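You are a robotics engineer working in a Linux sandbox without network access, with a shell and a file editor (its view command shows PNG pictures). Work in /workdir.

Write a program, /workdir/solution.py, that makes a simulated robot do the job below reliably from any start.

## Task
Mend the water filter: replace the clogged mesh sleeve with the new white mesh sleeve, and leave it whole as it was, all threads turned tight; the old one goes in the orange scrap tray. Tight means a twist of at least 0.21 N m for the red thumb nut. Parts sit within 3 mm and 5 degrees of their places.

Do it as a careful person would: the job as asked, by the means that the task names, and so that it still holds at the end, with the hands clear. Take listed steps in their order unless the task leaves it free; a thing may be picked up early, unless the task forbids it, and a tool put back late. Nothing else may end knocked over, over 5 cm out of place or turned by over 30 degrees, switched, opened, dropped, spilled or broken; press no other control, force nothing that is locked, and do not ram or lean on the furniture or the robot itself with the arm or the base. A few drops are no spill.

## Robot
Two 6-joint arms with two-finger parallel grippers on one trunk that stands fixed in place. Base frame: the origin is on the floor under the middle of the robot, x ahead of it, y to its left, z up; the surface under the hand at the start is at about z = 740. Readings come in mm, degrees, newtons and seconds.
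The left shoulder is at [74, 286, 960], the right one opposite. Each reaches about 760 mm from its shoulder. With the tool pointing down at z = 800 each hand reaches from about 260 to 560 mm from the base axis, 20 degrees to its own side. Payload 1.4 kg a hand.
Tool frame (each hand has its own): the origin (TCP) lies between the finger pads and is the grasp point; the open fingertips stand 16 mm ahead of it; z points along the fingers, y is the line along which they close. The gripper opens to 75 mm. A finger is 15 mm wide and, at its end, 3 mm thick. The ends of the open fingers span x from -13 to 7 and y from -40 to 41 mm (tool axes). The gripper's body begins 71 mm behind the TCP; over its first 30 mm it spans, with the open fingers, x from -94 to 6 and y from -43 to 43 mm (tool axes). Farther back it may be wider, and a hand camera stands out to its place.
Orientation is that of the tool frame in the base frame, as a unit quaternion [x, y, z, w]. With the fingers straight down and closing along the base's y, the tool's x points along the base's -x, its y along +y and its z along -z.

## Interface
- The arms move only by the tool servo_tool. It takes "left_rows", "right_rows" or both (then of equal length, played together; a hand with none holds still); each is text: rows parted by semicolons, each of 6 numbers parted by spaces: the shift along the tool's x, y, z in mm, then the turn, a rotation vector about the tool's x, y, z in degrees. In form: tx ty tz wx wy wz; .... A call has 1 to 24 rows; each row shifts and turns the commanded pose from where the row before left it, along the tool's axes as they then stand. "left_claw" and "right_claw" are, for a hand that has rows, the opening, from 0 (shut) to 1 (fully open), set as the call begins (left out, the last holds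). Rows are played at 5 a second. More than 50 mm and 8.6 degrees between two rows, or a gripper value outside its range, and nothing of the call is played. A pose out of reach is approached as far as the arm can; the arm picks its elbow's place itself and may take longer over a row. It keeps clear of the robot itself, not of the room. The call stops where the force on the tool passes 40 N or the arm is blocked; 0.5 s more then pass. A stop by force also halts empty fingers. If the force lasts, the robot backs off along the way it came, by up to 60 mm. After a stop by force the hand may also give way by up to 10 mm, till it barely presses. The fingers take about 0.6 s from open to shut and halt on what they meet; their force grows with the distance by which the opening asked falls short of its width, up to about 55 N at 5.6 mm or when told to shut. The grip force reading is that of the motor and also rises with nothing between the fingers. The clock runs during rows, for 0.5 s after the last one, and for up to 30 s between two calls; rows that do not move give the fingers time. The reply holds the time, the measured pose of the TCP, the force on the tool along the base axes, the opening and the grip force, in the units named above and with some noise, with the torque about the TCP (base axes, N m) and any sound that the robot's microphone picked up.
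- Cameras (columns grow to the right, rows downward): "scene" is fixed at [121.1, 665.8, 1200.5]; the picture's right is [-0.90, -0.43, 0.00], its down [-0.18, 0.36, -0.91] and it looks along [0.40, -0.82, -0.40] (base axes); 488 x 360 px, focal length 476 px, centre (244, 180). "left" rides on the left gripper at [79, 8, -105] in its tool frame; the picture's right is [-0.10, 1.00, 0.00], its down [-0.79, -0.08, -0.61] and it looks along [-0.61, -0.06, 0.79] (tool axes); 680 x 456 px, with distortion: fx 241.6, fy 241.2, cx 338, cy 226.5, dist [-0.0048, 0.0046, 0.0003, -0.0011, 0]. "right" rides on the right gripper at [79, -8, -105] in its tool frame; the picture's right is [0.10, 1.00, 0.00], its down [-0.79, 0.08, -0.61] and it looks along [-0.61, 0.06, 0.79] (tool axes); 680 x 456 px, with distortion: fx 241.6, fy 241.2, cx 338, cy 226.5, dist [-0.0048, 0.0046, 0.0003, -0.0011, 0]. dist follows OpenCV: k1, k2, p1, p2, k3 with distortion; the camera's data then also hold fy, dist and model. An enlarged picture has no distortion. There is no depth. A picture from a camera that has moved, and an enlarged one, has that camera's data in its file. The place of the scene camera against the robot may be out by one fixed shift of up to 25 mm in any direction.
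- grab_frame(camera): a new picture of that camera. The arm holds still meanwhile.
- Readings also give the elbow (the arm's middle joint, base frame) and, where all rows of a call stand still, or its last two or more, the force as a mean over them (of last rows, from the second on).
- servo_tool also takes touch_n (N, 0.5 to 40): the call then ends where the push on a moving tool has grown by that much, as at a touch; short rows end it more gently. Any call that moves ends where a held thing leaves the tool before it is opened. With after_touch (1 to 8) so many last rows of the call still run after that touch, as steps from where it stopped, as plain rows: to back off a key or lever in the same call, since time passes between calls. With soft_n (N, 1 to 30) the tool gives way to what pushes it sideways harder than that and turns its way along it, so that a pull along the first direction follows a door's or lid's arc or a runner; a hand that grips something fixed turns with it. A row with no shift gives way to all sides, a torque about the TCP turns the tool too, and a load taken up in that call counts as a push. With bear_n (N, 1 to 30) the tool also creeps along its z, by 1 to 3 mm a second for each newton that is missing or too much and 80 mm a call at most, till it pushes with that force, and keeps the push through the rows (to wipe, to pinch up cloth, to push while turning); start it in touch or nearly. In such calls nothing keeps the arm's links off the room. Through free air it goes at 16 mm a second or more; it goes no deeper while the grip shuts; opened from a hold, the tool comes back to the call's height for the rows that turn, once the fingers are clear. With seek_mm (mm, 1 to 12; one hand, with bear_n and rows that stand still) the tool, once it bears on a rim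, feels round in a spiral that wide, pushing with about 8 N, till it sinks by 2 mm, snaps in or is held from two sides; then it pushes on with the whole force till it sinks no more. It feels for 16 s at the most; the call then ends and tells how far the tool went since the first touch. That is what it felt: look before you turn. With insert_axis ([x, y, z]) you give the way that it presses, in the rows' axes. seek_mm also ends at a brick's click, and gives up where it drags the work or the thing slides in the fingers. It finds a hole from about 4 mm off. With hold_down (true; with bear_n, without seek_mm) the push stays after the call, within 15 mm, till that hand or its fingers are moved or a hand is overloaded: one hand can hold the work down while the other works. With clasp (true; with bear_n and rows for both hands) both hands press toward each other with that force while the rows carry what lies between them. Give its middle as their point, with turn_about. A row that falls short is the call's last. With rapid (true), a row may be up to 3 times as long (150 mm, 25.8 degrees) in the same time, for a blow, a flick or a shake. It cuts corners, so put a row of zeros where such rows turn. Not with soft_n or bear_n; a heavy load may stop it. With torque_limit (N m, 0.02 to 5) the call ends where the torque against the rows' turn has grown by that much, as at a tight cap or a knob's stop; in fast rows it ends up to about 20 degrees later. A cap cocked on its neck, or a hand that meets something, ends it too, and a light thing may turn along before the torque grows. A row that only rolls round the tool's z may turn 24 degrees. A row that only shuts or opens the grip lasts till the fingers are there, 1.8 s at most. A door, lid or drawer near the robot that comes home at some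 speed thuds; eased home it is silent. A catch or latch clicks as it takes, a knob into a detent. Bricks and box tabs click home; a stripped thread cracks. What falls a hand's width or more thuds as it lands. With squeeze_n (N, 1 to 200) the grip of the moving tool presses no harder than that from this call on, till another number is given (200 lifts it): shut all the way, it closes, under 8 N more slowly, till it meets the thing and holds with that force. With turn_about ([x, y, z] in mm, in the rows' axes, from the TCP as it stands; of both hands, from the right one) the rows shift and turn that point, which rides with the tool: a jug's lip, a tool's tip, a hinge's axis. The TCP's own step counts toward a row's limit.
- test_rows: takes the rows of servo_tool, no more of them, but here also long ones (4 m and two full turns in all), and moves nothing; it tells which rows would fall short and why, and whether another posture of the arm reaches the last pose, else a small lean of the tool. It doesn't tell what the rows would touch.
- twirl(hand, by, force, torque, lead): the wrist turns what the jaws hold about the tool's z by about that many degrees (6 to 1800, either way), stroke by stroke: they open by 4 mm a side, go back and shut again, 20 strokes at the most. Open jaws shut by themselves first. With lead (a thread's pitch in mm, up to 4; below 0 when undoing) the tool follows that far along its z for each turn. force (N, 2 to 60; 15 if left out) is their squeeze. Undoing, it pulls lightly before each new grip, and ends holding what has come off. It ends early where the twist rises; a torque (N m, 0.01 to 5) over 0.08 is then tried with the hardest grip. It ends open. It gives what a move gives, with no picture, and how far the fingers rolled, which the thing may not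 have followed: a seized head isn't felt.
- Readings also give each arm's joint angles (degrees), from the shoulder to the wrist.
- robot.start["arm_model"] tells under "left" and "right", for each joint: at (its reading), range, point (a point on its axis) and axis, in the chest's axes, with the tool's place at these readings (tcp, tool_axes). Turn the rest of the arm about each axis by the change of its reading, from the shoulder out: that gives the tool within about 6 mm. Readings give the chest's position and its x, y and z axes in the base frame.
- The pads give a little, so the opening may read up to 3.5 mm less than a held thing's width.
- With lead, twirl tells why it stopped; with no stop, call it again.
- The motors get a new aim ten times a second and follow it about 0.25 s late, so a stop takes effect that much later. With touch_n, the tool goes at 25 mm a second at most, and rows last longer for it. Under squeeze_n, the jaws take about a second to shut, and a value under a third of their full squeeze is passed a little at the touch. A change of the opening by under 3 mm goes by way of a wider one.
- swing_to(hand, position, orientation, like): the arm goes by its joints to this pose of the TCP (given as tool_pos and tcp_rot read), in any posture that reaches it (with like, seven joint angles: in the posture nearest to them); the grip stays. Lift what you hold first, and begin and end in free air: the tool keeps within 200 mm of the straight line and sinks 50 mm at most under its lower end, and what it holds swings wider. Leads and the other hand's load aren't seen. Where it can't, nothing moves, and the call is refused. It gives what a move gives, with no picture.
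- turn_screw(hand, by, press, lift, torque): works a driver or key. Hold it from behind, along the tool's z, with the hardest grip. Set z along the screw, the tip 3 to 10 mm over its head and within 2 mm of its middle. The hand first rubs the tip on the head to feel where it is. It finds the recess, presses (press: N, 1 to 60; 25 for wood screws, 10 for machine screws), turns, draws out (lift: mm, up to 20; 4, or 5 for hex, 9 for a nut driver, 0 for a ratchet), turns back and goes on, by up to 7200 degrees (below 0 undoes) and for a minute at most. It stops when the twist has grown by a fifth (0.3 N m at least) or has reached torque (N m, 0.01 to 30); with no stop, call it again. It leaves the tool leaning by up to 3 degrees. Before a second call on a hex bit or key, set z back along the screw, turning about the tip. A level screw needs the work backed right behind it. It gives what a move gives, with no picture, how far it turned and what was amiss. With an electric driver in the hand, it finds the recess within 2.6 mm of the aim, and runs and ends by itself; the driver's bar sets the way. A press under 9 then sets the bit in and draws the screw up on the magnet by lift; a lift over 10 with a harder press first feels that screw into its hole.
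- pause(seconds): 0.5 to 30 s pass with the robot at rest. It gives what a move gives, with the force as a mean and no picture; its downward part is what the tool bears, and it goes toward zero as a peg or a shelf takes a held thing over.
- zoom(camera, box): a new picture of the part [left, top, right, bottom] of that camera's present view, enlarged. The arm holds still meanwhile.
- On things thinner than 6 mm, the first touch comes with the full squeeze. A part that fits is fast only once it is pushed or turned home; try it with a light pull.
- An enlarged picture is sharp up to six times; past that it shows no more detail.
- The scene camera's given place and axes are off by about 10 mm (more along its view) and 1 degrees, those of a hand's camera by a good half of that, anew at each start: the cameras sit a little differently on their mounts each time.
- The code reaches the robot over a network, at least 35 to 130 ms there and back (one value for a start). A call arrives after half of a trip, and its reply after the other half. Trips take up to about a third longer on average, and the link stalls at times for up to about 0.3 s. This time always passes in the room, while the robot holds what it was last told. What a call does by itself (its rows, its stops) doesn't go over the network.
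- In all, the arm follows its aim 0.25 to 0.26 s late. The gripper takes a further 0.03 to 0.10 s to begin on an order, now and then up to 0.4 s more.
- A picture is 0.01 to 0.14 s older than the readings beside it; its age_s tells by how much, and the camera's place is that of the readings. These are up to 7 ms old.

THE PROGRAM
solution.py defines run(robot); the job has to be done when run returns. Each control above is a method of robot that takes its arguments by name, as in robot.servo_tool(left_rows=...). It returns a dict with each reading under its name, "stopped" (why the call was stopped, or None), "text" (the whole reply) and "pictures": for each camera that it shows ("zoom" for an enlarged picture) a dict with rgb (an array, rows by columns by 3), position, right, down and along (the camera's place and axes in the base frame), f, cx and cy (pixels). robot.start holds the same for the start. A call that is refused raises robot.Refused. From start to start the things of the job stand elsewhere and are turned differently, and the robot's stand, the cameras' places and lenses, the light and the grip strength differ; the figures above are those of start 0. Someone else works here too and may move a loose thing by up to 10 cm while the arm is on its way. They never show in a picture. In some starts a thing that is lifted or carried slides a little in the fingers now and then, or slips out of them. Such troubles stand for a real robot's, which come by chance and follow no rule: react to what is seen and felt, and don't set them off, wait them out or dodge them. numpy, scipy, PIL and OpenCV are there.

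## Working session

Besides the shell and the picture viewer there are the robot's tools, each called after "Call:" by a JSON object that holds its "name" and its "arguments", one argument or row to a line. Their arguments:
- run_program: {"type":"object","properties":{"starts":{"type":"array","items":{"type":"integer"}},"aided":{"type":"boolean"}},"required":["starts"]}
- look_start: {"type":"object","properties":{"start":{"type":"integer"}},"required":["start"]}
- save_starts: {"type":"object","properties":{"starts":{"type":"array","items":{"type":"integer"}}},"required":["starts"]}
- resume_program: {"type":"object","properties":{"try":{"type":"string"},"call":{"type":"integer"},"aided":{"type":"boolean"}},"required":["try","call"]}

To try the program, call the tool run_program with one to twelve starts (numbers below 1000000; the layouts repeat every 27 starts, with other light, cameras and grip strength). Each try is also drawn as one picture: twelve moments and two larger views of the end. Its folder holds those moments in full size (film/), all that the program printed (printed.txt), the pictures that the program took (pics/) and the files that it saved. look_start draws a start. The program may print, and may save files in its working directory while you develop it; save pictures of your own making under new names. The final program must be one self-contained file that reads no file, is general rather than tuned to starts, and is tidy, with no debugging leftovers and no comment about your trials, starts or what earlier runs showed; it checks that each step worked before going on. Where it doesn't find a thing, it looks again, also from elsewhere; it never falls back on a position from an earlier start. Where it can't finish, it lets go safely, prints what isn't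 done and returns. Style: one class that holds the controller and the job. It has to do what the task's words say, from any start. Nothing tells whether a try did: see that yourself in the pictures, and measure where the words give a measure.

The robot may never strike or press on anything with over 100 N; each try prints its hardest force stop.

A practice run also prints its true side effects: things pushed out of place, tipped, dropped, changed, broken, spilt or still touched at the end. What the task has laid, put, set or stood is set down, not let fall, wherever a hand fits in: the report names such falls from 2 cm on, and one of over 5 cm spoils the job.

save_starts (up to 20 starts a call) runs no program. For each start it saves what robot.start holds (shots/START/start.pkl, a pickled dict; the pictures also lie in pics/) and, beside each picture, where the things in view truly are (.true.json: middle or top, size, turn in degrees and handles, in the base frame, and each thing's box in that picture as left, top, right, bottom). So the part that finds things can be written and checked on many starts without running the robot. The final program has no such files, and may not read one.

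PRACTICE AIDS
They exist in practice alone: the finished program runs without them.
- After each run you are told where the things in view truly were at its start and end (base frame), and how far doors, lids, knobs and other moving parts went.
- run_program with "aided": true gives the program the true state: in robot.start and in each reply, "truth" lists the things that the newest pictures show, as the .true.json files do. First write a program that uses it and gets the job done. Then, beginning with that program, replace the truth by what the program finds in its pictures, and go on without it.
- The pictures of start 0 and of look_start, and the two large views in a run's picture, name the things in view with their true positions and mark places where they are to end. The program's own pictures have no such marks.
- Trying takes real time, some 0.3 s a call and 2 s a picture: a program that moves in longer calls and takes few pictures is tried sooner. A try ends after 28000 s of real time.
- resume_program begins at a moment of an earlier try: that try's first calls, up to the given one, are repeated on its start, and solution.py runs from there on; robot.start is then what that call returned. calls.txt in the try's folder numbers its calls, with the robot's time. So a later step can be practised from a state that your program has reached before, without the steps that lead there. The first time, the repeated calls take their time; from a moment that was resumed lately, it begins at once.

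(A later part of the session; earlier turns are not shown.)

```bash
cd /workdir && sed -n 1,340p src/e_job.py
```

```text
    def sight_fingers(self, arm):
        """Measures how the camera sits on the hand from the outline of the fingers."""
        tips = np.array([[x, y, z] for x, z in ((6, 16), (6, -30), (-40, -25)) for y in (-1, 1)], float)
        view = self.look(arm, apply(self.tool(arm), tips * [1, arm.opening / 2 + 8, 1]), 14)
        fits = [fit_edges(view, lambda T: finger_edges(view, T), pose((0, 0, nearer)) @ inv(true_mount(arm, arm.errors)),
                          DOUBT[12:], 15, 0.8) for nearer in (0, -9, 9)]
        fit = max(fits, key=lambda f: f.share)
        if fit.share > 0.7:
            self.learn(arm, fit, None)
        return fit.share > 0.7

    def place_of(self, thing):
        if thing.arm:
            return self.tool(thing.arm) @ thing.grasp
        return thing.T if thing.rest is None else self.filter @ thing.rest

    def bodies(self, without=()):
        """The filter's body and all parts whose places are known, as (solids, pose)."""
        return [(BODY, self.filter)] + [(t.solids, self.place_of(t)) for t in self.things.values()
                                        if t.name not in without and self.place_of(t) is not None]

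    def fit_body(self, view, solids, T, sigma, slack, others=()):
        """Fits a body that is near the pose T to a picture; the result's place is its pose in the room."""
        back = inv(view.camera)
        others = [(body, back @ place) for body, place in others]
        fit = fit_edges(view, lambda guess: solid_edges(view, solids, guess, others), back @ T, sigma, slack)
        fit.place = view.camera @ fit.T
        return fit

    def fit_filter(self, arm, guess, slack):
        """Fits the filter's body, together with the parts that have not been touched yet, to a close picture."""
        parts = self.things.values()
        solids = BODY + [s for t in parts if t.untouched for s in moved(t.solids, t.seat[:3, 3])]
        others = [(t.solids, self.place_of(t) if t.arm else guess @ t.rest) for t in parts
                  if t.arm or t.rest is not None and not t.untouched]
        view = self.look(arm, apply(guess, corners_of(solids)), slack)
        return self.fit_body(view, solids, guess, [slack] * 3 + [slack / 4] * 3, slack, others)

    def sight_filter(self, arm, near=(0, 0, 60)):
        """Measures anew where the filter stands, most exactly near this point of it."""
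        for slack in (6, 20):
            fit = self.fit_filter(arm, self.filter, slack)
            if fit.share > 0.6:
                self.filter = upright(apply(fit.place, near), yaw_of(fit.place)) @ pose(-np.array(near))
                return
        raise InterruptedError("filter")

    def spot_filter(self, arm, view):
        """Searches a wide picture for the filter as it now looks from above; gives the fit, or None."""
        marks = {m.y: m for m in BODY_MARKS}
        for thing in (self.things[name] for name in ("cover", "left nut", "right nut")):
            for m in thing.marks if thing.rest is not None else ():
                y = m.y + thing.seat[1, 3]
                marks[y] = mark(m.colour, m.height + thing.seat[2, 3], m.on, m.offs, y)
        for guess in likely_places(view, list(marks.values()), 17, count=3):
            if self.filter is not None and abs(wrap(yaw_of(guess) - yaw_of(self.filter))) > 90:
                guess = guess @ pose(turn=(0, 0, 180))
            fit = self.fit_filter(arm, guess, 22)
            if fit.share > 0.6 and lean_of(fit.place) < 12:
                return fit
        return None

    def fit_thing(self, arm, thing, guess, shift, lean):
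        """Fits a part to a close picture; it may be off the guess by about this shift and lean."""
        view = self.look(arm, apply(guess, corners_of(thing.solids)), shift + 8)
        sigma = [shift, shift, max(shift, 4), lean, lean, 0.01 if thing.round else shift]
        ray = guess[:3, 3] - view.camera[:3, 3]
        fits = []
        for farther in (0, 1.5, -1.5):
            start = pose(farther * shift * ray / np.linalg.norm(ray)) @ guess
            fits.append(self.fit_body(view, thing.solids, start, sigma, shift + 4, self.bodies([thing.name])))
        return max(fits, key=lambda fit: fit.score + 0.03 * (fit is fits[0]))

    def locate(self, arm, thing, guess, slack=6):
        """Measures a part that stands on the table near the guess; tells whether it is there."""
        fit = self.fit_thing(arm, thing, guess, slack, 0.7)
        if fit.share > 0.6:
            thing.T = upright(apply(fit.place, (0, 0, thing.grip)) - [0, 0, thing.grip], yaw_of(fit.place))
        return fit.share > 0.6

    def sight(self, arm, thing):
        """Measures anew where a part stands."""
        if thing.rest is not None:
            self.sight_filter(arm, apply(thing.rest, (0, 0, thing.grip)))
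        elif not self.locate(arm, thing, thing.T):
            raise InterruptedError(thing.name)

    def spot(self, arm, thing, view):
        """Searches a wide picture for a part standing on the table, and checks the likely places closely."""
        if thing.name == "tray":
            thing.T = tray_place(view)
            return thing.T is not None
        return any(distance_to(self.bodies([thing.name, "tray"]), guess[None, :3, 3] + [0, 0, 5]) > 5
                   and self.locate(arm, thing, guess, 10) for guess in likely_places(view, thing.marks))

    def outlooks(self, near):
        """Takes a camera to place after place, the nearest to this point first; gives the arm and its wide picture."""
        first = np.clip(near - [40, 0], OUTLOOKS[0], OUTLOOKS[-1])
        for x, y in [first] + sorted(OUTLOOKS, key=lambda place: np.linalg.norm(first - place)):
            for arm in sorted(self.arms.values(), key=lambda arm: arm.parked):
                q = self.vantage(arm, (x, y, TABLE + 215), 0)
                if q is not None and HANDS[arm.hand] * y > -120:
                    self.travel(arm, self.tool(arm, q))
                    yield arm, self.survey(arm)
                    break

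    def search(self, thing, near):
        """Looks for a part, or the tray, on the table."""
        thing.T = None
        if not any(self.spot(arm, thing, view) for arm, view in self.outlooks(near)):
            raise RuntimeError("the %s was not found" % thing.name)

    def search_filter(self):
        for arm, view in self.outlooks(self.filter[:2, 3]):
            fit = self.spot_filter(arm, view)
            if fit:
                self.filter = upright(fit.place[:3, 3], yaw_of(fit.place))
                return
        raise RuntimeError("the filter was not found")

    def survey(self, arm):
        """A wide picture, in which what the hand holds counts as hiding the view."""
        view, thing = self.look(arm), self.held(arm)
        if thing:
            pixels = project(view, apply(inv(view.camera) @ self.place_of(thing), corners_of(thing.solids)))
            hull = cv2.convexHull(np.round(pixels).astype(np.int32))
            cv2.polylines(cv2.fillPoly(view.hidden, [hull], 255), [hull], True, 255, 9)
        return view

    def measure_grasp(self, thing):
        """Measures how a part sits in the fingers."""
        for shift, lean in ((3, 2), (10, 8)):
            fit = self.fit_thing(thing.arm, thing, self.place_of(thing), shift, lean)
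            if fit.share > 0.6:
                thing.grasp = true_mount(thing.arm, thing.arm.errors) @ fit.T
                return

    # ------------------------------------------------------------ planning

    def clearance(self, tool, opening, without=(), load=None):
        points = hand_points(opening) if load is None else np.vstack([hand_points(opening), load])
        return distance_to(self.bodies(without) + [(SLAB, np.eye(4))], apply(tool, points))

    def grasp_pose(self, thing, T, yaw, tilt):
        return hand_pose(T[:3, 3] + [0, 0, thing.grip], yaw, tilt) @ pose((0, 0, -thing.depth))

    def merit(self, arm, thing, T, yaw, tilt):
        """How well the arm can hold a part at this place and lift it from there; below 0 if it can't."""
        tool = self.grasp_pose(thing, T, yaw, tilt)
        low = self.solve(arm, tool)
        if self.room(arm, low) < 2 or apply(tool, (110, 0, -95))[2] < TABLE + 30:
            return -1.0
        rise = max(TABLE + 50 + thing.seat[2, 3] + thing.gates[0] - T[2, 3], 60)
        room = min(self.room(arm, low), self.room(arm, self.solve(arm, raised(tool, rise), low)))
        beside = [thing.name] + [t.name for t in self.things.values() if t.rest is not None and t.name != "cover"]
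        clear = min(self.clearance(raised(tool, z), thing.width + 16, beside) for z in (0, 25, 50))
        if room < 2 or clear < 3:
            return -1.0
        return min(room, 15) / 15 + min(clear, 20) / 20 - abs(low[5]) / 400

    def best_yaw(self, arm, thing, T, tilt, yaws=None):
        towards = T[:2, 3] - arm.points[0, :2]
        if yaws is None:
            yaws = np.arctan2(towards[1], towards[0]) / DEG + np.arange(-105, 106, 15)
        return max((self.merit(arm, thing, T, yaw, tilt), yaw) for yaw in yaws)

    def plan(self, thing, places, arms=None, tilts=TILTS):
        """The arm, its lean and its yaws that serve best to hold a part at each of these places in turn."""
        plans = []
        for tilt in tilts:
            for arm in arms or self.arms.values():
                for turn in [None] if thing.round else [t + back for t in range(-30, 31, 15) for back in (0, 180)]:
                    found = [self.best_yaw(arm, thing, T, tilt, None if thing.round else [yaw_of(T) + turn]) for T in places]
                    merits, yaws = zip(*found)
                    if min(merits) > 0:
                        cost = abs(tilt - 15) / 60 + (0 if thing.round else abs(wrap(turn, 180)) / 150)
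                        plans.append(Bag(merit=min(merits) + 0.1 * sum(merits) - cost, arm=arm, tilt=tilt, yaws=yaws))
            if any(plan.merit > 1.7 for plan in plans):
                break
        return max(plans, key=lambda plan: plan.merit, default=None)

    def free_places(self, thing, near):
        """Bare places on the table for a part, the nearest to this point first."""
        depth = cv2.distanceTransform(np.pad(self.bare, 1).astype(np.uint8), cv2.DIST_L2, 5)[1:-1, 1:-1]
        corners, bodies, places = corners_of(thing.solids)[:, :2], self.bodies([thing.name]), []
        for cell in np.argwhere(depth[::15, ::15] > thing.width / 2 + 10) * 15:
            for yaw in [0] if thing.round else (0, 45, 90, -45):
                T = upright((*(cell + AREA[0]), TABLE), yaw_of(self.filter) + yaw)
                foot = apply(T, np.column_stack([corners, np.full(len(corners), 3)]))
                cells = np.clip(foot[:, :2] - AREA[0], 0, np.array(depth.shape) - 1).astype(int)
                gap = min(depth[tuple(cells.T)].min() + 15, distance_to(bodies, foot))
                if gap > 25:
                    places.append((np.linalg.norm(T[:2, 3] - near) + abs(yaw) - 4 * min(gap, 55), len(places), T))
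        return [T for _, _, T in sorted(places)]

    # ------------------------------------------------------------ carrying

    def held(self, arm):
        return next((t for t in self.things.values() if t.arm is arm), None)

    def holds(self, arm, thing):
        return -4.5 < arm.opening - thing.width < 2.5

    def travel(self, arm, goal, **options):
        """Goes to the goal from above, no higher than the things on the way call for."""
        self.make_room(arm)
        thing = self.held(arm)
        load = apply(thing.grasp, corners_of(thing.solids)) if thing else None
        start, opening = self.tool(arm, arm.want), max(arm.opening, options.get("opening", 0))
        ends = [arm.want, self.solve(arm, goal)]
        for height in np.arange(min(start[2, 3], goal[2, 3]), TABLE + 300, 10) if ends[1] is not None else ():
            higher = [self.solve(arm, raised(T, max(height - T[2, 3], 0)), q) for T, q in zip((start, goal), ends)]
            ends = [q if self.room(arm, q) > -2 else lower for q, lower in zip(higher, ends)]
            tools = [self.tool(arm, ends[0] + share * (ends[1] - ends[0])) for share in np.linspace(0, 1, 24)]
            lowest = min(apply(T, [[0, 0, 17]] if load is None else load)[:, 2].min() for T in tools)
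            if lowest > TABLE + 35 and all(self.clearance(T, opening, [thing and thing.name], load) > 14 for T in tools):
                if tools[0][2, 3] > start[2, 3] + 1:
                    self.glide(arm, tools[0], 25, rest=0)
                self.swing(arm, ends[1], **options)
                self.anchor(arm)
                if tools[-1][2, 3] > goal[2, 3] + 1:
                    self.glide(arm, goal, 25)
                return
        raise RuntimeError("there is no clear way for the %s arm" % arm.hand)

    def make_room(self, arm):
        """Parks the other arm out of this one's way."""
        arm.parked = False
        for other in self.arms.values():
            if other is not arm and not other.parked:
                self.park(other)

    def park(self, arm):
        tool = self.tool(arm, arm.want)
        for height in (200, 170, 140):
            if tool[2, 3] < TABLE + height and self.room(arm, self.solve(arm, raised(tool, TABLE + height - tool[2, 3]), arm.want)) > -4:
                self.lift(arm, TABLE + height - tool[2, 3], 25, rest=0)
                break
        self.swing(arm, self.solve(arm, hand_pose((270, HANDS[arm.hand] * 400, TABLE + 250), 0, 15)), rest=0)
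        arm.parked = True

    def take(self, arm, thing):
        thing.grasp = inv(self.tool(arm)) @ self.place_of(thing)
        thing.arm, thing.rest, thing.T, thing.untouched = arm, None, None, False

    def pick(self, thing, plan):
        """Takes a part and lifts it clear."""
        arm, clear = plan.arm, thing.top - thing.grip - thing.depth + 22

        def hold(height):
            return raised(self.grasp_pose(thing, self.place_of(thing), plan.yaws[0], plan.tilt), height)

        self.travel(arm, hold(clear + 25), opening=min(thing.width + 24, FULL_OPENING))
        self.sight(arm, thing)
        for _ in range(3):
            aimed = hold(clear)
            self.aim(arm, aimed, tolerance=1.5)
            self.sight(arm, thing)
            if np.linalg.norm((hold(clear) - aimed)[:2, 3]) < 2:
                break
        self.glide(arm, hold(0), 8)
        self.grip(arm, 0)
        way = 15 if thing.rest is None else thing.gates[0] + 15
        self.take(arm, thing)
        if not self.holds(arm, thing):
            raise InterruptedError(thing.name)
        self.lift(arm, way, 6)
        self.measure_grasp(thing)

    def lower(self, arm, way, beyond=7.0):
        """Lowers the hand by this way and somewhat beyond; tells how far above the way's end it was stopped."""
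        end = self.tool(arm)[2, 3] - way
        self.lift(arm, -way - beyond, 4)
        return self.tool(arm)[2, 3] - end

    def ease_off(self, arm, height):
        """Takes the push off what the hand was lowered onto, and ends this far above where it was stopped."""
        self.lift(arm, self.tool(arm)[2, 3] - self.tool(arm, arm.want)[2, 3] + height)

    def let_go(self, thing):
        arm = thing.arm
        self.ease_off(arm, -2)
        place = self.place_of(thing)
        thing.T, thing.arm = upright(place[:3, 3], yaw_of(place)), None
        self.grip(arm, min(thing.width + 16, FULL_OPENING))
        self.lift(arm, 45)

    def turned_to(self, thing, position, yaw):
        """The upright pose of a held part at this place, with the hand facing along yaw."""
        return upright(position, yaw - 180 - yaw_of(inv(thing.grasp)))

    def carry(self, thing, T):
        self.travel(thing.arm, T @ inv(thing.grasp))
        self.measure_grasp(thing)

    def set_down(self, thing, T):
        """Stands a held part at this place, above which it is, and checks that it stands."""
        arm = thing.arm
        self.glide(arm, raised(T, 8) @ inv(thing.grasp), 10)
        way = self.place_of(thing)[2, 3] - T[2, 3]
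        for _ in range(3):
            if self.lower(arm, way) > -4:
                break
            way = 0
        self.let_go(thing)
        self.sight(arm, thing)

    def put_aside(self, thing, near=None, suits=lambda T: True):
        """Stands a held part at a free place that suits what is to follow."""
        arm, hand = thing.arm, inv(thing.grasp)
        places = self.free_places(thing, self.place_of(thing)[:2, 3] - [110, 0] if near is None else near)
        for least in (1.3, 0.6):
            for T in places[:120]:
                yaws = None if thing.round else yaw_of(T @ hand) + np.array([180, 0])
                merit, yaw = self.best_yaw(arm, thing, T, tilt_of(hand), yaws)
                T = self.turned_to(thing, T[:3, 3], yaw)
                if merit > least and suits(T):
                    self.carry(thing, raised(T, 36))
                    self.set_down(thing, T)
                    return
        raise RuntimeError("there is no free place for the " + thing.name)

    def fetch(self, thing, target=None, arms=None, tilts=TILTS):
        """Takes a part into a hand that can also reach the target, if need be by way of another place; gives the plan."""
        def direct(T):
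            return self.plan(thing, [T] if target is None else [T, target], arms, tilts)

        for _ in range(3):
            if thing.arm:
                self.put_aside(thing, np.array([310, 0]), direct)
            plan = direct(self.place_of(thing))
            first = plan or self.plan(thing, [self.place_of(thing)])
            if first is None:
                break
            self.pick(thing, first)
            if plan:
                return plan
        raise RuntimeError("the %s is out of the hands' reach" % thing.name)

    # ------------------------------------------------------------ fitting parts
```

```bash
cd /workdir && sed -n 340,670p src/e_job.py; cat solution.py; cat dev/harness.py
```

```text
    # ------------------------------------------------------------ fitting parts

    def seat_of(self, thing):
        """Where a part belongs; the strainer goes where its sleeve stands."""
        below = self.things["new sleeve"]
        if thing.name == "strainer" and below.rest is not None:
            return self.filter @ pose(np.append(apply(below.rest, (0, 0, below.top))[:2], thing.seat[2, 3]))
        return self.filter @ thing.seat

    def line_up(self, thing, height, yaw, shift):
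        """Brings a held part to this height over its seat, until the camera shows the two in line."""
        arm = thing.arm
        points = [(0, 0, 0)] if thing.round else [(0, y, 0) for y in STUDS]
        for turn in range(4):
            self.measure_grasp(thing)
            self.sight_filter(arm, apply(thing.seat, (0, 0, height)))
            seat = self.seat_of(thing)
            if thing.round:
                seat = self.turned_to(thing, seat[:3, 3], yaw)
            elif abs(wrap(yaw_of(seat) - yaw_of(self.place_of(thing)))) > 90:
                seat = seat @ pose(turn=(0, 0, 180))
            goal = pose((*shift, height)) @ seat
            miss = apply(goal, points) - apply(self.place_of(thing), points)
            if turn and np.linalg.norm(miss[:, :2], axis=1).max() < 1.0 + 0.2 * turn and abs(miss[0, 2]) < 3:
                break
            self.aim(arm, goal @ inv(thing.grasp), apply(thing.grasp, points), 0.9)

    def height_of(self, thing):
        return self.place_of(thing)[2, 3] - self.seat_of(thing)[2, 3]

    def insert(self, thing, yaw):
        """Carries a part over its seat and lowers it through what it has to pass; tells whether that worked."""
        arm, seat = thing.arm, self.turned_to(thing, self.seat_of(thing)[:3, 3], yaw)
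        self.travel(arm, raised(seat, thing.gates[0] + 22) @ inv(thing.grasp))
        for gate in thing.gates:
            for shift in FEELERS:
                self.line_up(thing, gate + 5, yaw, shift)
                self.lower(arm, self.height_of(thing) - gate, 10)
                if self.height_of(thing) < gate - 4.5:
                    break
                self.ease_off(arm, 10)
            else:
                self.lift(arm, thing.gates[0] + 22 - self.height_of(thing), 6)
                return False
        return True

    def sits(self, arm, thing):
        """Measures how a part sits on the filter; tells whether that is its right place."""
        self.sight_filter(arm, thing.seat[:3, 3] + [0, 0, thing.top])
        fit = self.fit_thing(arm, thing, self.place_of(thing), 3, 2)
        if fit.share < 0.55:
            raise InterruptedError(thing.name)
        thing.rest = inv(self.filter) @ fit.place
        off = apply(thing.rest, (0, 0, thing.top)) - apply(thing.seat, (0, 0, thing.top))
        return np.linalg.norm(off[:2]) < 3.5 and abs(off[2]) < 2.5

    def fit_in(self, thing):
        """Puts a part onto its seat; tells whether the camera then shows it there."""
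        plan = self.fetch(thing, self.seat_of(thing))
        if not self.insert(thing, plan.yaws[1]):
            return False
        self.lower(plan.arm, self.height_of(thing))
        self.let_go(thing)
        thing.rest, thing.T = inv(self.filter) @ thing.T, None
        return self.sits(plan.arm, thing)

    # ------------------------------------------------------------ the nuts

    def stroke_range(self, arm, nut, tilt):
        """The widest run of yaws over which the arm can turn a nut on its stud."""
        stud, best, run = self.seat_of(nut), [0], []
        towards = stud[:2, 3] - arm.points[0, :2]
        for yaw in np.arctan2(towards[1], towards[0]) / DEG + np.arange(-120, 121, 5):
            tool = self.grasp_pose(nut, stud, yaw, tilt)
            run = run + [yaw] if all(self.room(arm, self.solve(arm, raised(tool, z))) > 3 for z in (0, 25)) else []
            best = max(best, run, key=len)
        return best[0], best[-1]

    def nut_plan(self, nut):
        """The arm and lean that turn this nut best, the yaws between which they can, and the yaw to come from."""
        stud, plans = self.seat_of(nut), []
        for arm in self.arms.values():
            for tilt in NUT_TILTS:
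                low, high = self.stroke_range(arm, nut, tilt)
                merit = min(high - low, 200) - 3 * tilt - np.linalg.norm(stud[:2, 3] - arm.points[0, :2]) / 10
                if high - low >= 70:
                    plans.append(Bag(merit=merit, nut=nut, arm=arm, tilt=tilt, low=low, high=high))
        if not plans:
            raise RuntimeError("the %s is out of the hands' reach" % nut.name)
        plan = max(plans, key=lambda plan: plan.merit)
        plan.front = max(np.linspace(plan.low + 50, plan.high - 10, 12), key=lambda yaw: -abs(yaw) / 30 + min(
            self.room(plan.arm, self.solve(plan.arm, self.nut_pose(plan, 70, yaw))), 8))
        return plan

    def nut_pose(self, plan, height, yaw):
        """The tool's pose around a nut that is this far above its seat."""
        return self.grasp_pose(plan.nut, raised(self.seat_of(plan.nut), height), yaw, plan.tilt)

    def stroke(self, plan, height, yaws, climb, opening, pace=20, **options):
        """Sets the fingers, then turns the hand about the nut's axis between two yaws, rising by climb."""
        count = int(abs(yaws[1] - yaws[0]) / pace) + 2
        even = np.arange(1, count + 1) / count
        path = [plan.arm.want]
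        for share in (even + np.sin(even * np.pi / 2) ** 2) / 2:
            tool = self.nut_pose(plan, height + share * climb, yaws[0] + share * (yaws[1] - yaws[0]))
            path.append(self.solve(plan.arm, tool, path[-1]))
        return self.follow(plan.arm, path, rest=0, opening=opening, rapid=True, **options)

    def come_to_nut(self, plan):
        """Sets the open fingers around a nut on its stud."""
        arm, height = plan.arm, self.height_of(plan.nut)
        self.travel(arm, self.nut_pose(plan, height + 55, plan.front), opening=plan.nut.width + 8)
        self.sight(arm, plan.nut)
        self.aim(arm, self.nut_pose(plan, height + 18, plan.front), tolerance=1.5)
        self.sight(arm, plan.nut)
        self.glide(arm, self.nut_pose(plan, height, plan.front), 6)

    def unscrew(self, nut):
        """Turns a nut stroke by stroke until a light pull lifts it off its stud."""
        plan = self.nut_plan(nut)
        arm, yaw, height = plan.arm, plan.front, self.height_of(nut)
        self.come_to_nut(plan)
        nut.untouched = False
        for count in range(60):
            climb = PITCH * (plan.high - yaw) / 360
            if not (self.stroke(plan, height, (yaw, plan.high), climb, 0) and self.holds(arm, nut)) or height > THREAD + 5:
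                break
            height += climb
            if height > THREAD - 2:
                before = self.tool(arm)[2, 3]
                self.lift(arm, 11, rest=0)
                if not self.holds(arm, nut):
                    break
                if self.tool(arm)[2, 3] > before + 5:
                    nut.rest = raised(nut.seat, height + self.tool(arm)[2, 3] - before)
                    self.take(arm, nut)
                    self.lift(arm, 14, 8)
                    self.glide(arm, self.nut_pose(plan, 45, plan.front))
                    self.measure_grasp(nut)
                    return
                self.glide(arm, self.nut_pose(plan, height, plan.high), rest=0)
            self.stroke(plan, height, (plan.high, plan.low), 0, nut.width + 8)
            yaw = plan.low
            if count % 3 == 2:
                self.anchor(arm)
        raise InterruptedError(nut.name)

    def tighten(self, plan, height):
        """Turns a nut on in small steps, feeling the twist; tells by how much, and whether it became tight."""
        arm, twists = plan.arm, []
        self.grip(arm, 0)
        for turned in range(4, int(min(plan.front - plan.low, 60)) + 1, 4):
            self.follow(arm, [self.solve(arm, self.nut_pose(plan, height, plan.front - turned), arm.want)], rest=0)
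            twists.append(arm.moment[2])
            if len(twists) > 1 and min(twists[-2:]) > TIGHT or len(twists) > 5 and max(twists) < 0.2:
                break
        return turned, np.mean(twists[-3:]) > 0.8 * TIGHT and self.holds(arm, plan.nut)

    def screw_on(self, nut):
        """Sets a nut on its stud, runs it down and tightens it; tells whether it then sits there."""
        plan = self.nut_plan(nut)
        arm, yaw, loose, tight = plan.arm, plan.front, nut.width + 8, False
        if nut.rest is None:
            self.fetch(nut, None, [arm], [plan.tilt])
            if not self.insert(nut, yaw):
                return False
            self.lower(arm, self.height_of(nut) - THREAD, 4)
            nut.arm, nut.rest = None, raised(nut.seat, THREAD)
        else:
            self.come_to_nut(plan)
        left = self.height_of(nut)
        for count in range(60):
            climb = PITCH * (plan.low - yaw) / 360
            free = self.stroke(plan, max(left, 0) - 1.5 * (count < 2), (yaw, plan.low), climb, 0,
                               20 if left + climb > 0.9 else 8, torque_limit=0.2)
            now = plan.low + wrap(yaw_of(self.tool(arm, arm.want)) + 180 - plan.low - 90) + 90
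            if not self.holds(arm, nut) or left < -4:
                break
            left -= PITCH * (yaw - now) / 360
            if not free or arm.moment[2] > 0.25:
                self.stroke(plan, max(left, 0), (now, plan.front), 0, loose)
                self.anchor(arm)
                turned, tight = self.tighten(plan, max(left, 0))
                now, left = plan.front - turned, left - PITCH * turned / 360
                if tight:
                    break
            self.stroke(plan, max(left, 0), (now, plan.high), 0, loose)
            if count % 3 == 2 or arm.adrift:
                self.anchor(arm)
            yaw = plan.high
        self.stroke(plan, max(left, 0), (now, plan.front), 0, loose + 4)
        self.lift(arm, 40)
        nut.rest = raised(nut.seat, max(left, 0))
        if self.sits(arm, nut):
            return tight
        if tight:
            self.unscrew(nut)
        return False

    # ------------------------------------------------------------ the job

    def get_bearings(self, arm):
        """Calibrates the arm on its fingers and on the filter, and looks over the table."""
        side = HANDS[arm.hand]
        self.make_room(arm)
        for x, y, yaw in ((250, 170, 0), (270, 120, -50), (260, 220, 40)):
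            self.swing(arm, self.vantage(arm, (x, side * y, TABLE + 210), side * yaw), opening=30)
            seen = self.sight_fingers(arm)
            self.grip(arm, FULL_OPENING)
            if self.sight_fingers(arm) and seen:
                break
        if not arm.sightings:
            raise RuntimeError("the %s camera does not show its fingers" % arm.hand)
        for x, y, yaw in ((390, 40, -20), (330, -20, -50), (420, 90, 20), (400, -20, -70), (320, 100, 0)):
            q = self.vantage(arm, (x, side * y, TABLE + 210), side * yaw)
            fit = q is not None and self.swing(arm, q) and self.spot_filter(arm, self.look(arm))
            if fit:
                break
        else:
            raise RuntimeError("the filter was not found")
        if self.filter is None:
            self.filter = upright(np.append(fit.place[:2, 3], TABLE), yaw_of(fit.place))
        self.learn(arm, fit, self.filter)
        for x, y, z, yaw in ((0, 50, 175, 50), (10, 50, 160, -80), (-40, 70, 150, -20)):
            q = self.vantage(arm, apply(self.filter, (x, side * y, z)), side * yaw, 12)
            if q is not None:
                self.swing(arm, q, opening=FULL_OPENING)
                fit = self.fit_filter(arm, self.filter, 15)
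                if fit.share > 0.6:
                    self.learn(arm, fit, self.filter)
        for x, y, yaw in ((380, 60, 0), (270, 130, 0)):
            self.swing(arm, self.vantage(arm, (x, side * y, TABLE + 235), side * yaw))
            view = self.look(arm)
            self.bare |= bare_table(view)
            for name in ("new sleeve", "tray"):
                if self.things[name].T is None:
                    self.spot(arm, self.things[name], view)

    def recover(self, name):
        """Finds the filter or a part again that is not where it should be."""
        print("The %s is not where it should be; looking for it." % name)
        if name == "filter":
            self.search_filter()
            return
        thing = self.things[name]
        near, arm = self.place_of(thing)[:2, 3], next(arm for arm in self.arms.values() if not arm.parked)
        thing.arm = thing.rest = thing.T = None
        thing.untouched = False
        self.mark("lost")
        self.grip(arm, min(thing.width + 16, FULL_OPENING))
        if self.tool(arm)[2, 3] < TABLE + 150:
            self.lift(arm, 40)
        self.anchor(arm)
        for arm, view in self.outlooks(near):
            if self.spot_seated(arm, thing) or self.spot(arm, thing, view):
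                return
        raise RuntimeError("the %s was not found" % name)

    def spot_seated(self, arm, thing):
        """Tells whether the camera shows a part on or just over its seat."""
        if self.fit_filter(arm, self.filter, 8).share < 0.4:
            return False
        fit = self.fit_thing(arm, thing, raised(self.filter @ thing.seat, THREAD / 2 * ("nut" in thing.name)), 4, 2)
        if fit.share > 0.6:
            thing.rest = raised(thing.seat, max(fit.place[2, 3] - self.seat_of(thing)[2, 3], 0))
        return fit.share > 0.6

    def take_off(self, thing):
        """Takes a part off the filter and stands it on the table."""
        if thing.rest is not None:
            self.unscrew(thing) if "nut" in thing.name else self.fetch(thing)
        if thing.arm:
            self.put_aside(thing)
        return True

    def in_tray(self, thing):
        tray = self.things["tray"]
        middle = thing.T is not None and apply(inv(tray.T) @ thing.T, (0, 0, thing.top / 2))
        return thing.T is not None and (np.abs(middle[:2]) < TRAY["solids"][0].high[:2] - 15).all()

    def scrap(self, thing):
        """Stands a part in the tray; tells whether it is there."""
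        tray = self.things["tray"]
        if self.in_tray(thing):
            return True
        arm = self.fetch(thing, tray.T).arm
        for _ in range(4):
            floor = raised(tray.T, 4)
            merit, yaw = self.best_yaw(arm, thing, floor, tilt_of(inv(thing.grasp)))
            if merit < 0:
                break
            T = self.turned_to(thing, floor[:3, 3], yaw)
            self.carry(thing, raised(T, 55))
            if not self.spot(arm, tray, self.survey(arm)):
                self.search(tray, T[:2, 3])
            elif np.linalg.norm((tray.T - T)[:2, 3]) < 15:
                self.set_down(thing, T)
                break
        return self.in_tray(thing)

    def persist(self, action, name):
        """Tries a step until it has worked, finding again whatever goes missing on the way."""
        for _ in range(6):
            try:
                if action(self.things[name]):
                    return
            except InterruptedError as missing:
                self.recover(str(missing))
        raise RuntimeError("it did not work in several attempts")

    def mend(self):
        for arm in self.arms.values():
            self.get_bearings(arm)
        for name in ("new sleeve", "tray"):
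            if self.things[name].T is None:
                self.search(self.things[name], self.filter[:2, 3])
        self.mark("cal")
        steps = [(self.take_off, name) for name in ("right nut", "left nut", "cover", "strainer")]
        steps += [(self.scrap, "old sleeve")] + [(self.fit_in, name) for name in ("new sleeve", "strainer", "cover")]
        steps += [(self.screw_on, name) for name in ("left nut", "right nut")]
        for k, (action, name) in enumerate(steps):
            self.mark("s%d" % k)
            self.persist(action, name)
        for arm in self.arms.values():
            if not arm.parked:
                self.park(arm)
import sys,traceback; sys.path.insert(0,'/workdir/dev')
from harness import *
def probe(j,name):
    nut=j.things[name];p=j.nut_plan(nut);a=p.arm;f=p.front;p.front=min(f,p.high-45)
    j.come_to_nut(p);j.grip(a,0);m=[]
    for d in range(3,43,3):
        j.follow(a,[j.solve(a,j.nut_pose(p,0,p.front+d),a.want)],rest=0);m.append(a.moment[2])
    print('breakaway',name,np.array(m))
    j.stroke(p,0,(p.front+42,f),0,nut.width+8);j.anchor(a);p.front=f
    for _ in range(3):
        d,t=j.tighten(p,0);j.stroke(p,0,(f-d,f),0,nut.width+8)
        if t: break
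    j.lift(a,40);j.park(a)
def run(robot):
    j=begin(robot)
    try: j.mend();print('DONE');j.mark('done');probe(j,'left nut')
    except Exception: traceback.print_exc(file=sys.stdout)
    finally: finish(j)
import pickle, sys, os, time, numpy as np, cv2
import job
from job import *
np.set_printoptions(linewidth=200,suppress=True,precision=2)
class Proxy:
    def __init__(s,r,n=0): s.r=r;s.n=n;s.start=r.start;s.Refused=r.Refused;s.truth=r.start.get('truth');s.log=[];s.last=r.start
    def __getattr__(s,name):
        f=getattr(s.r,name)
        def call(**kw):
            s.n+=1;out=f(**kw)
            if name in('zoom','grab_frame'): s.truth=out.get('truth')
            if 'left_tool_pos' in out: s.last=out
            s.log.append((s.n,name,kw,{k:v for k,v in out.items() if k!='pictures'}))
            if out.get('stopped'): print('  #%d STOPPED'%s.n,out['stopped'][:110].replace('; the commanded pose is now the measured one',''))
            for l in out.get('text','').split('\n'):
                if any(w in l for w in('sound','heard','thud','click','crack')): print('  #%d'%s.n,l)
            return out
        return call
    def things(s,*names):
        t=s.truth
        if isinstance(t,dict): t=t.get('things',[])
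        return [(x['name'],x.get('centre'),x.get('yaw'),x.get('tilt')) for x in t or [] if not names or any(n in x['name'] for n in names)]
PX=[None]
def draw(view,fit):
    im=view.rgb.copy()
    if hasattr(view,'hidden'):
        c,_=cv2.findContours(view.hidden,cv2.RETR_LIST,cv2.CHAIN_APPROX_SIMPLE);cv2.drawContours(im,c,-1,(90,90,200),1)
    if hasattr(fit,'edges'):
        for u,g,sg in zip(fit.edges.pixels,fit.good,fit.edges.signed):
            cv2.circle(im,tuple((u*16).astype(int)),16,((0,255,0) if sg else (0,255,255)) if g else (255,0,255),-1,cv2.LINE_AA,4)
    cv2.putText(im,'%.2f'%fit.share,(5,450),0,.6,(255,255,0),2)
    return im
_fit=job.fit_edges;CNT={}
def fit_logged(view,*a,**k):
    fit=_fit(view,*a,**k)
    if PX[0] is not None:
        n=getattr(view,'n',PX[0].n);CNT[n]=CNT.get(n,0)+1
        cv2.imwrite('fit_%03d_%d.jpg'%(n,CNT[n]),draw(view,fit)[...,::-1])
    return fit
job.fit_edges=fit_edges=fit_logged
class Dev(Job):
    def look(s,arm,*a,**k):
        v=Job.look(s,arm,*a,**k);v.n=s.robot.n
        pickle.dump(dict(hand=arm.hand,f=v.f,centre=v.centre,opening=v.opening,camera=v.camera,q=arm.q,sense=arm.sense,errors=arm.errors,mount=true_mount(arm,arm.errors),filter=s.filter,truth=s.robot.truth),open('view_%03d.pkl'%v.n,'wb'));cv2.imwrite('view_%03d.png'%v.n,v.rgb[...,::-1])
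        return v
    def fit_body(s,view,solids,T,sigma,slack,others=()):
        f=Job.fit_body(s,view,solids,T,sigma,slack,others)
        name=next((t.name for t in s.things.values() if t.solids is solids),'filter')
        held=name!='filter' and s.things[name].arm is not None
        with open('fits.txt','a') as o: print(getattr(view,'n',0),name+'*'*held,'%.2f'%f.share,'lean %.1f'%lean_of(f.place),'d',(f.place[:3,3]-T[:3,3]).round(1),'at',f.place[:3,3].round(1),'yaw %.1f'%yaw_of(f.place),file=o)
        return f
    def pick(s,t,plan):
        print('#%d pick'%s.robot.n,t.name,plan.arm.hand,'%.2f'%plan.merit,plan.tilt,np.round(plan.yaws),s.place_of(t)[:3,3].round());Job.pick(s,t,plan)
    def nut_plan(s,nut):
        p=Job.nut_plan(s,nut);print('#%d'%s.robot.n,nut.name,p.arm.hand,p.tilt,round(p.low),round(p.high),round(p.front));return p
    def tighten(s,plan,h):
        n=s.robot.n;out=Job.tighten(s,plan,h)
        print('#%d twists at %.2f'%(n,h),np.array([l[3][plan.arm.hand+'_moment'][2] for l in s.robot.log if l[0]>n+1]),out[1]);return out
    def sits(s,arm,t):
        ok=Job.sits(s,arm,t);print('#%d'%s.robot.n,t.name,'sits',ok,apply(t.rest,(0,0,t.top))-apply(t.seat,(0,0,t.top)),'lean %.1f yaw %.1f'%(lean_of(t.rest),yaw_of(t.rest)));return ok
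    def ease_off(s,arm,h):
        if h>0: print('#%d blocked'%s.robot.n,s.held(arm).name,'%.1f'%s.height_of(s.held(arm)))
        Job.ease_off(s,arm,h)
    def recover(s,name):
        print('#%d'%s.robot.n,end=' ');Job.recover(s,name)
    def mark(s,name):
        if name=='lost': name+=str(s.robot.n)
        print('MARK',name,s.robot.n,'t',s.robot.last['time'])
        pickle.dump((s.robot.n,{k:v for k,v in vars(s).items() if k!='robot'}),open('mark_%s.pkl'%name,'wb'))
    def show(s,arm,tag=''):
        T=s.tool(arm);off=unstep(inv(forward(arm,arm.want))@forward(arm,arm.q));W=s.tool(arm,arm.want)
        print('#%d'%s.robot.n,tag,arm.hand,'tcp',T[:3,3],'off',T[:3,3]-W[:3,3],off[3:],'lag',arm.order-arm.q,'F',arm.force,'M',arm.moment,'op',arm.opening,s.robot.last[arm.hand+'_finger_force'])
def begin(robot,cls=Dev,resume=None):
    p=PX[0]=Proxy(robot)
    if resume is None: return cls(p)
    p.n,state=pickle.load(open('/workdir/runs/%s/mark_%s.pkl'%resume,'rb'))
    j=cls.__new__(cls);vars(j).update(state);j.robot=p
    old=j.things;j.things={n:make_thing(n,*part) for n,part in PARTS.items()}
    for n,o in old.items():
        t=j.things[n]
        if hasattr(o,'rest'):
            for k in vars(o):
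                if k in('rest','T','arm','grasp','untouched') or not hasattr(t,k): setattr(t,k,getattr(o,k))
        elif o.seat is None: t.rest=None;t.untouched=False;t.T=o.T;t.arm=o.arm;t.grasp=o.grasp
    return j
def finish(j): pickle.dump(j.robot.log,open('log.pkl','wb'))
def load_view(run,n):
    import glob
    d=pickle.load(open('/workdir/runs/%s/view_%03d.pkl'%(run,n),'rb'));v=Bag(**d)
    v.rgb=cv2.imread('/workdir/runs/%s/view_%03d.png'%(run,n))[...,::-1].copy()
    v.smooth=cv2.GaussianBlur(v.rgb.astype('f'),(0,0),.7);v.size=np.array(v.rgb.shape[1::-1]);v.hidden=finger_mask(v,inv(v.mount));v.n=n
    return v
def tile(ims,out='/workdir/dev/m.png',cols=3,scale=1):
    h=max(i.shape[0] for i in ims);w=max(i.shape[1] for i in ims);rows=(len(ims)+cols-1)//cols
    M=np.zeros((h*rows,w*cols,3),'uint8')
    for k,i in enumerate(ims): M[(k//cols)*h:(k//cols)*h+i.shape[0],(k%cols)*w:(k%cols)*w+i.shape[1]]=i
    cv2.imwrite(out,cv2.resize(M,None,fx=scale,fy=scale,interpolation=cv2.INTER_AREA)[...,::-1])
```

```bash
cd /workdir && cat dev/t6.py dev/t11.py dev/scan.py dev/ed.py dev/build.sh; ls runs | tail -14; grep -h "sits" runs/018_*/printed.txt | grep -v nut | sort -k2,3 | head -50
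```

```text
from harness import *
import glob
def state(run,name):
    j=Dev.__new__(Dev);vars(j).update(pickle.load(open('/workdir/runs/%s/mark_%s.pkl'%(run,name),'rb'))[1]);return j
if __name__=='__main__':
  for s in(0,2,12,20,3,10,7,26):
    j=state('017_start%d'%s,'cal');print(s,j.filter[:3,3],j.things['new sleeve'].T[:3,3],j.things['tray'].T[:3,3])
    for n in('right nut','left nut'):
        t=j.things[n];(low,high),a=j.nut_plan(t);print('  ',n,a.hand,round(low),round(high),[round(j.room(a,j.solve(a,raised(j.grasp_pose(t,j.place_of(t),low,15),z)))) for z in(0,25,55,70,90)],[round(j.room(a,j.solve(a,raised(j.grasp_pose(t,j.place_of(t),(low+high)/2,15),z)))) for z in(0,25,55,70,90,130)])
  print(a.limits)
from t6 import *
import re,importlib
PX[0]=None
def cases(name,least):
    out=[]
    for f in sorted(glob.glob('/workdir/runs/018*/fits.txt')):
        run=f.split('/')[-2];seen=set()
        if run.endswith('start8'): continue
        for l in open(f):
            m=re.match(r'(\d+) (.*?) ([\d.]+) lean ([\d.]+) d \[(.*?)\] at \[(.*?)\] yaw (.*)',l)
            if m[2]==name and float(m[3])>=least and int(m[1])>45: out.append((run,int(m[1]),upright(np.array(m[6].split(),float),float(m[7]))))
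    return out
if __name__=='__main__':
  j=state('018_start6','s5');rng=np.random.default_rng(0);j.things={n:make_thing(n,*p) for n,p in PARTS.items()}
  j.bodies=lambda w=():[]
  for name,step_ in(('new sleeve',1),('new sleeve*',2),('strainer',4),('right nut',12),('cover',5),('old sleeve',2)):
    t=j.things[name.strip('*')];errs=[];sh=[];t0=time.time()
    for run,n,T in cases(name,.56)[::step_]:
        v=load_view(run,n);j.look=lambda *a:v
        ref=Job.fit_body(j,v,t.solids,T,[6,6,4,.7,.7,3],2)
        j.fit_body=lambda *a:Job.fit_body(j,*a)
        for k in range(4):
            f=j.fit_thing(None,t,pose(rng.normal(0,4,3))@T,6,.7)
            errs.append(np.linalg.norm(f.place[:3,3]-ref.place[:3,3]));sh.append(f.share)
            if errs[-1]>2.5 and len(sys.argv)>1: print('   ',run,n,'%.2f %.2f'%(ref.share,f.share),(f.place-ref.place)[:3,3])
    errs,sh=np.array(errs),np.array(sh);bad=errs>2.5
    print(name,len(errs),'bad',bad.sum(),'bad shares',np.sort(sh[bad])[::-1][:6],'good shares',np.percentile(sh[~bad],[0,5,50]),'%.2fs'%((time.time()-t0)/len(errs)))
import sys,glob,re,numpy as np,collections
sh=collections.defaultdict(list)
for f in sorted(glob.glob('/workdir/runs/%s*/fits.txt'%sys.argv[1])):
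    run=f.split('/')[-2]
    if run.split('start')[1] in sys.argv[2:]: continue
    cal=int(re.search(r'MARK cal (\d+)',open(f.replace('fits','printed')).read()).group(1))
    for l in open(f):
        m=re.match(r'(\d+) (.*?) ([\d.]+) lean ([\d.]+) d \[(.*?)\]',l);n,name,s,lean=int(m[1]),m[2],float(m[3]),float(m[4]);d=np.array(m[5].split(),float)
        if n<=cal: continue
        sh[name].append((s,lean,np.linalg.norm(d)))
        if s<0.66 and name!='strainer' or name[-1]=='*' and (np.linalg.norm(d)>3 or lean>4): print(run,l.strip()[:100])
for k,v in sh.items(): print(k,len(v),'share',np.percentile(np.array(v)[:,0],[0,5,50]).round(2),'lean',np.percentile(np.array(v)[:,1],[50,95,100]).round(1),'d',np.percentile(np.array(v)[:,2],[50,95,100]).round(1))
def sub(path,old,new,count=1):
    s=open(path).read()
    assert s.count(old)>=1,(path,old)
    open(path,'w').write(s.replace(old,new,count))
def between(path,a,b,new):
    s=open(path).read();i=s.index(a);k=s.index(b,i)
    open(path,'w').write(s[:i]+new+s[k:])
A,B,C,D,E=['/workdir/src/'+n+'.py' for n in('a_geom','b_vision','c_model','d_ctrl','e_job')]
cd /workdir/src; cat a_geom.py b_vision.py c_model.py d_ctrl.py $(ls e_*.py 2>/dev/null) > /workdir/dev/job.py
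017_start3
017_start7
018_start11
018_start13
018_start27
018_start29
018_start30
018_start37
018_start39
018_start4
018_start47
018_start6
018_start8
018_start9
#294 cover sits True [0.41 0.68 0.12] lean 0.2 yaw 0.3
#294 cover sits True [0.59 0.13 0.17] lean 0.1 yaw -0.3
#299 cover sits True [ 0.23  0.57 -0.02] lean 0.3 yaw -0.1
#301 cover sits True [ 0.8  -0.38  0.1 ] lean 0.1 yaw -0.2
#311 cover sits True [ 0.87 -0.15  0.13] lean 0.3 yaw -0.3
#314 cover sits True [0.94 1.1  0.16] lean 0.2 yaw 0.2
#318 cover sits True [ 0.54 -0.74  0.15] lean 0.2 yaw -0.2
#322 cover sits True [1.32 0.63 0.03] lean 0.6 yaw 0.1
#329 cover sits True [ 0.79 -0.12  0.21] lean 0.1 yaw -0.2
#335 cover sits True [0.79 0.44 0.16] lean 0.1 yaw 0.1
#353 cover sits True [ 0.79 -1.4  -0.  ] lean 0.5 yaw -0.3
#230 new sleeve sits True [ 0.58  0.08 -0.33] lean 0.4 yaw -39.2
#231 new sleeve sits True [-1.19 -0.82 -0.35] lean 0.4 yaw 32.4
#233 new sleeve sits True [-1.31  0.01  0.14] lean 0.8 yaw -67.2
#233 new sleeve sits True [-1.63 -0.38 -0.36] lean 0.2 yaw -32.6
#234 new sleeve sits True [ 0.78  0.47 -0.43] lean 0.1 yaw 17.3
#236 new sleeve sits True [-0.74 -0.1  -0.33] lean 0.5 yaw 19.7
#238 new sleeve sits True [-0.36  0.15 -0.49] lean 0.3 yaw 24.1
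#247 new sleeve sits True [ 0.29  0.87 -0.47] lean 0.3 yaw 19.4
#249 new sleeve sits True [-1.16 -0.83 -0.53] lean 0.3 yaw -0.5
#260 new sleeve sits True [-0.92  0.68 -0.52] lean 0.3 yaw 4.5
#261 new sleeve sits True [ 0.92 -0.28 -0.48] lean 0.2 yaw 14.2
#277 new sleeve sits True [ 1.14  0.38 -0.89] lean 0.6 yaw 26.3
#256 strainer sits True [-2.37 -1.85  0.54] lean 0.9 yaw -0.1
#259 strainer sits True [-2.86  1.44  0.14] lean 0.7 yaw -0.3
#261 strainer sits True [-1.9  -0.57  1.2 ] lean 1.5 yaw -0.3
#264 strainer sits True [-0.68 -1.49  0.42] lean 1.0 yaw -0.1
#264 strainer sits True [-0.94  1.39  1.05] lean 1.5 yaw 0.1
#264 strainer sits True [1.03 1.12 0.81] lean 1.0 yaw 0.9
#265 strainer sits True [ 0.3  -0.53  1.05] lean 1.5 yaw 0.4
#275 strainer sits True [0.33 1.65 0.64] lean 1.3 yaw -0.1
#277 strainer sits True [-1.8  -1.71  0.48] lean 0.9 yaw -0.6
#288 strainer sits True [-2.08 -1.08  0.95] lean 1.3 yaw -0.3
#300 strainer sits True [-0.6  -0.12  0.83] lean 1.1 yaw -0.1
#308 strainer sits True [0.79 0.82 1.07] lean 1.4 yaw 0.5
```

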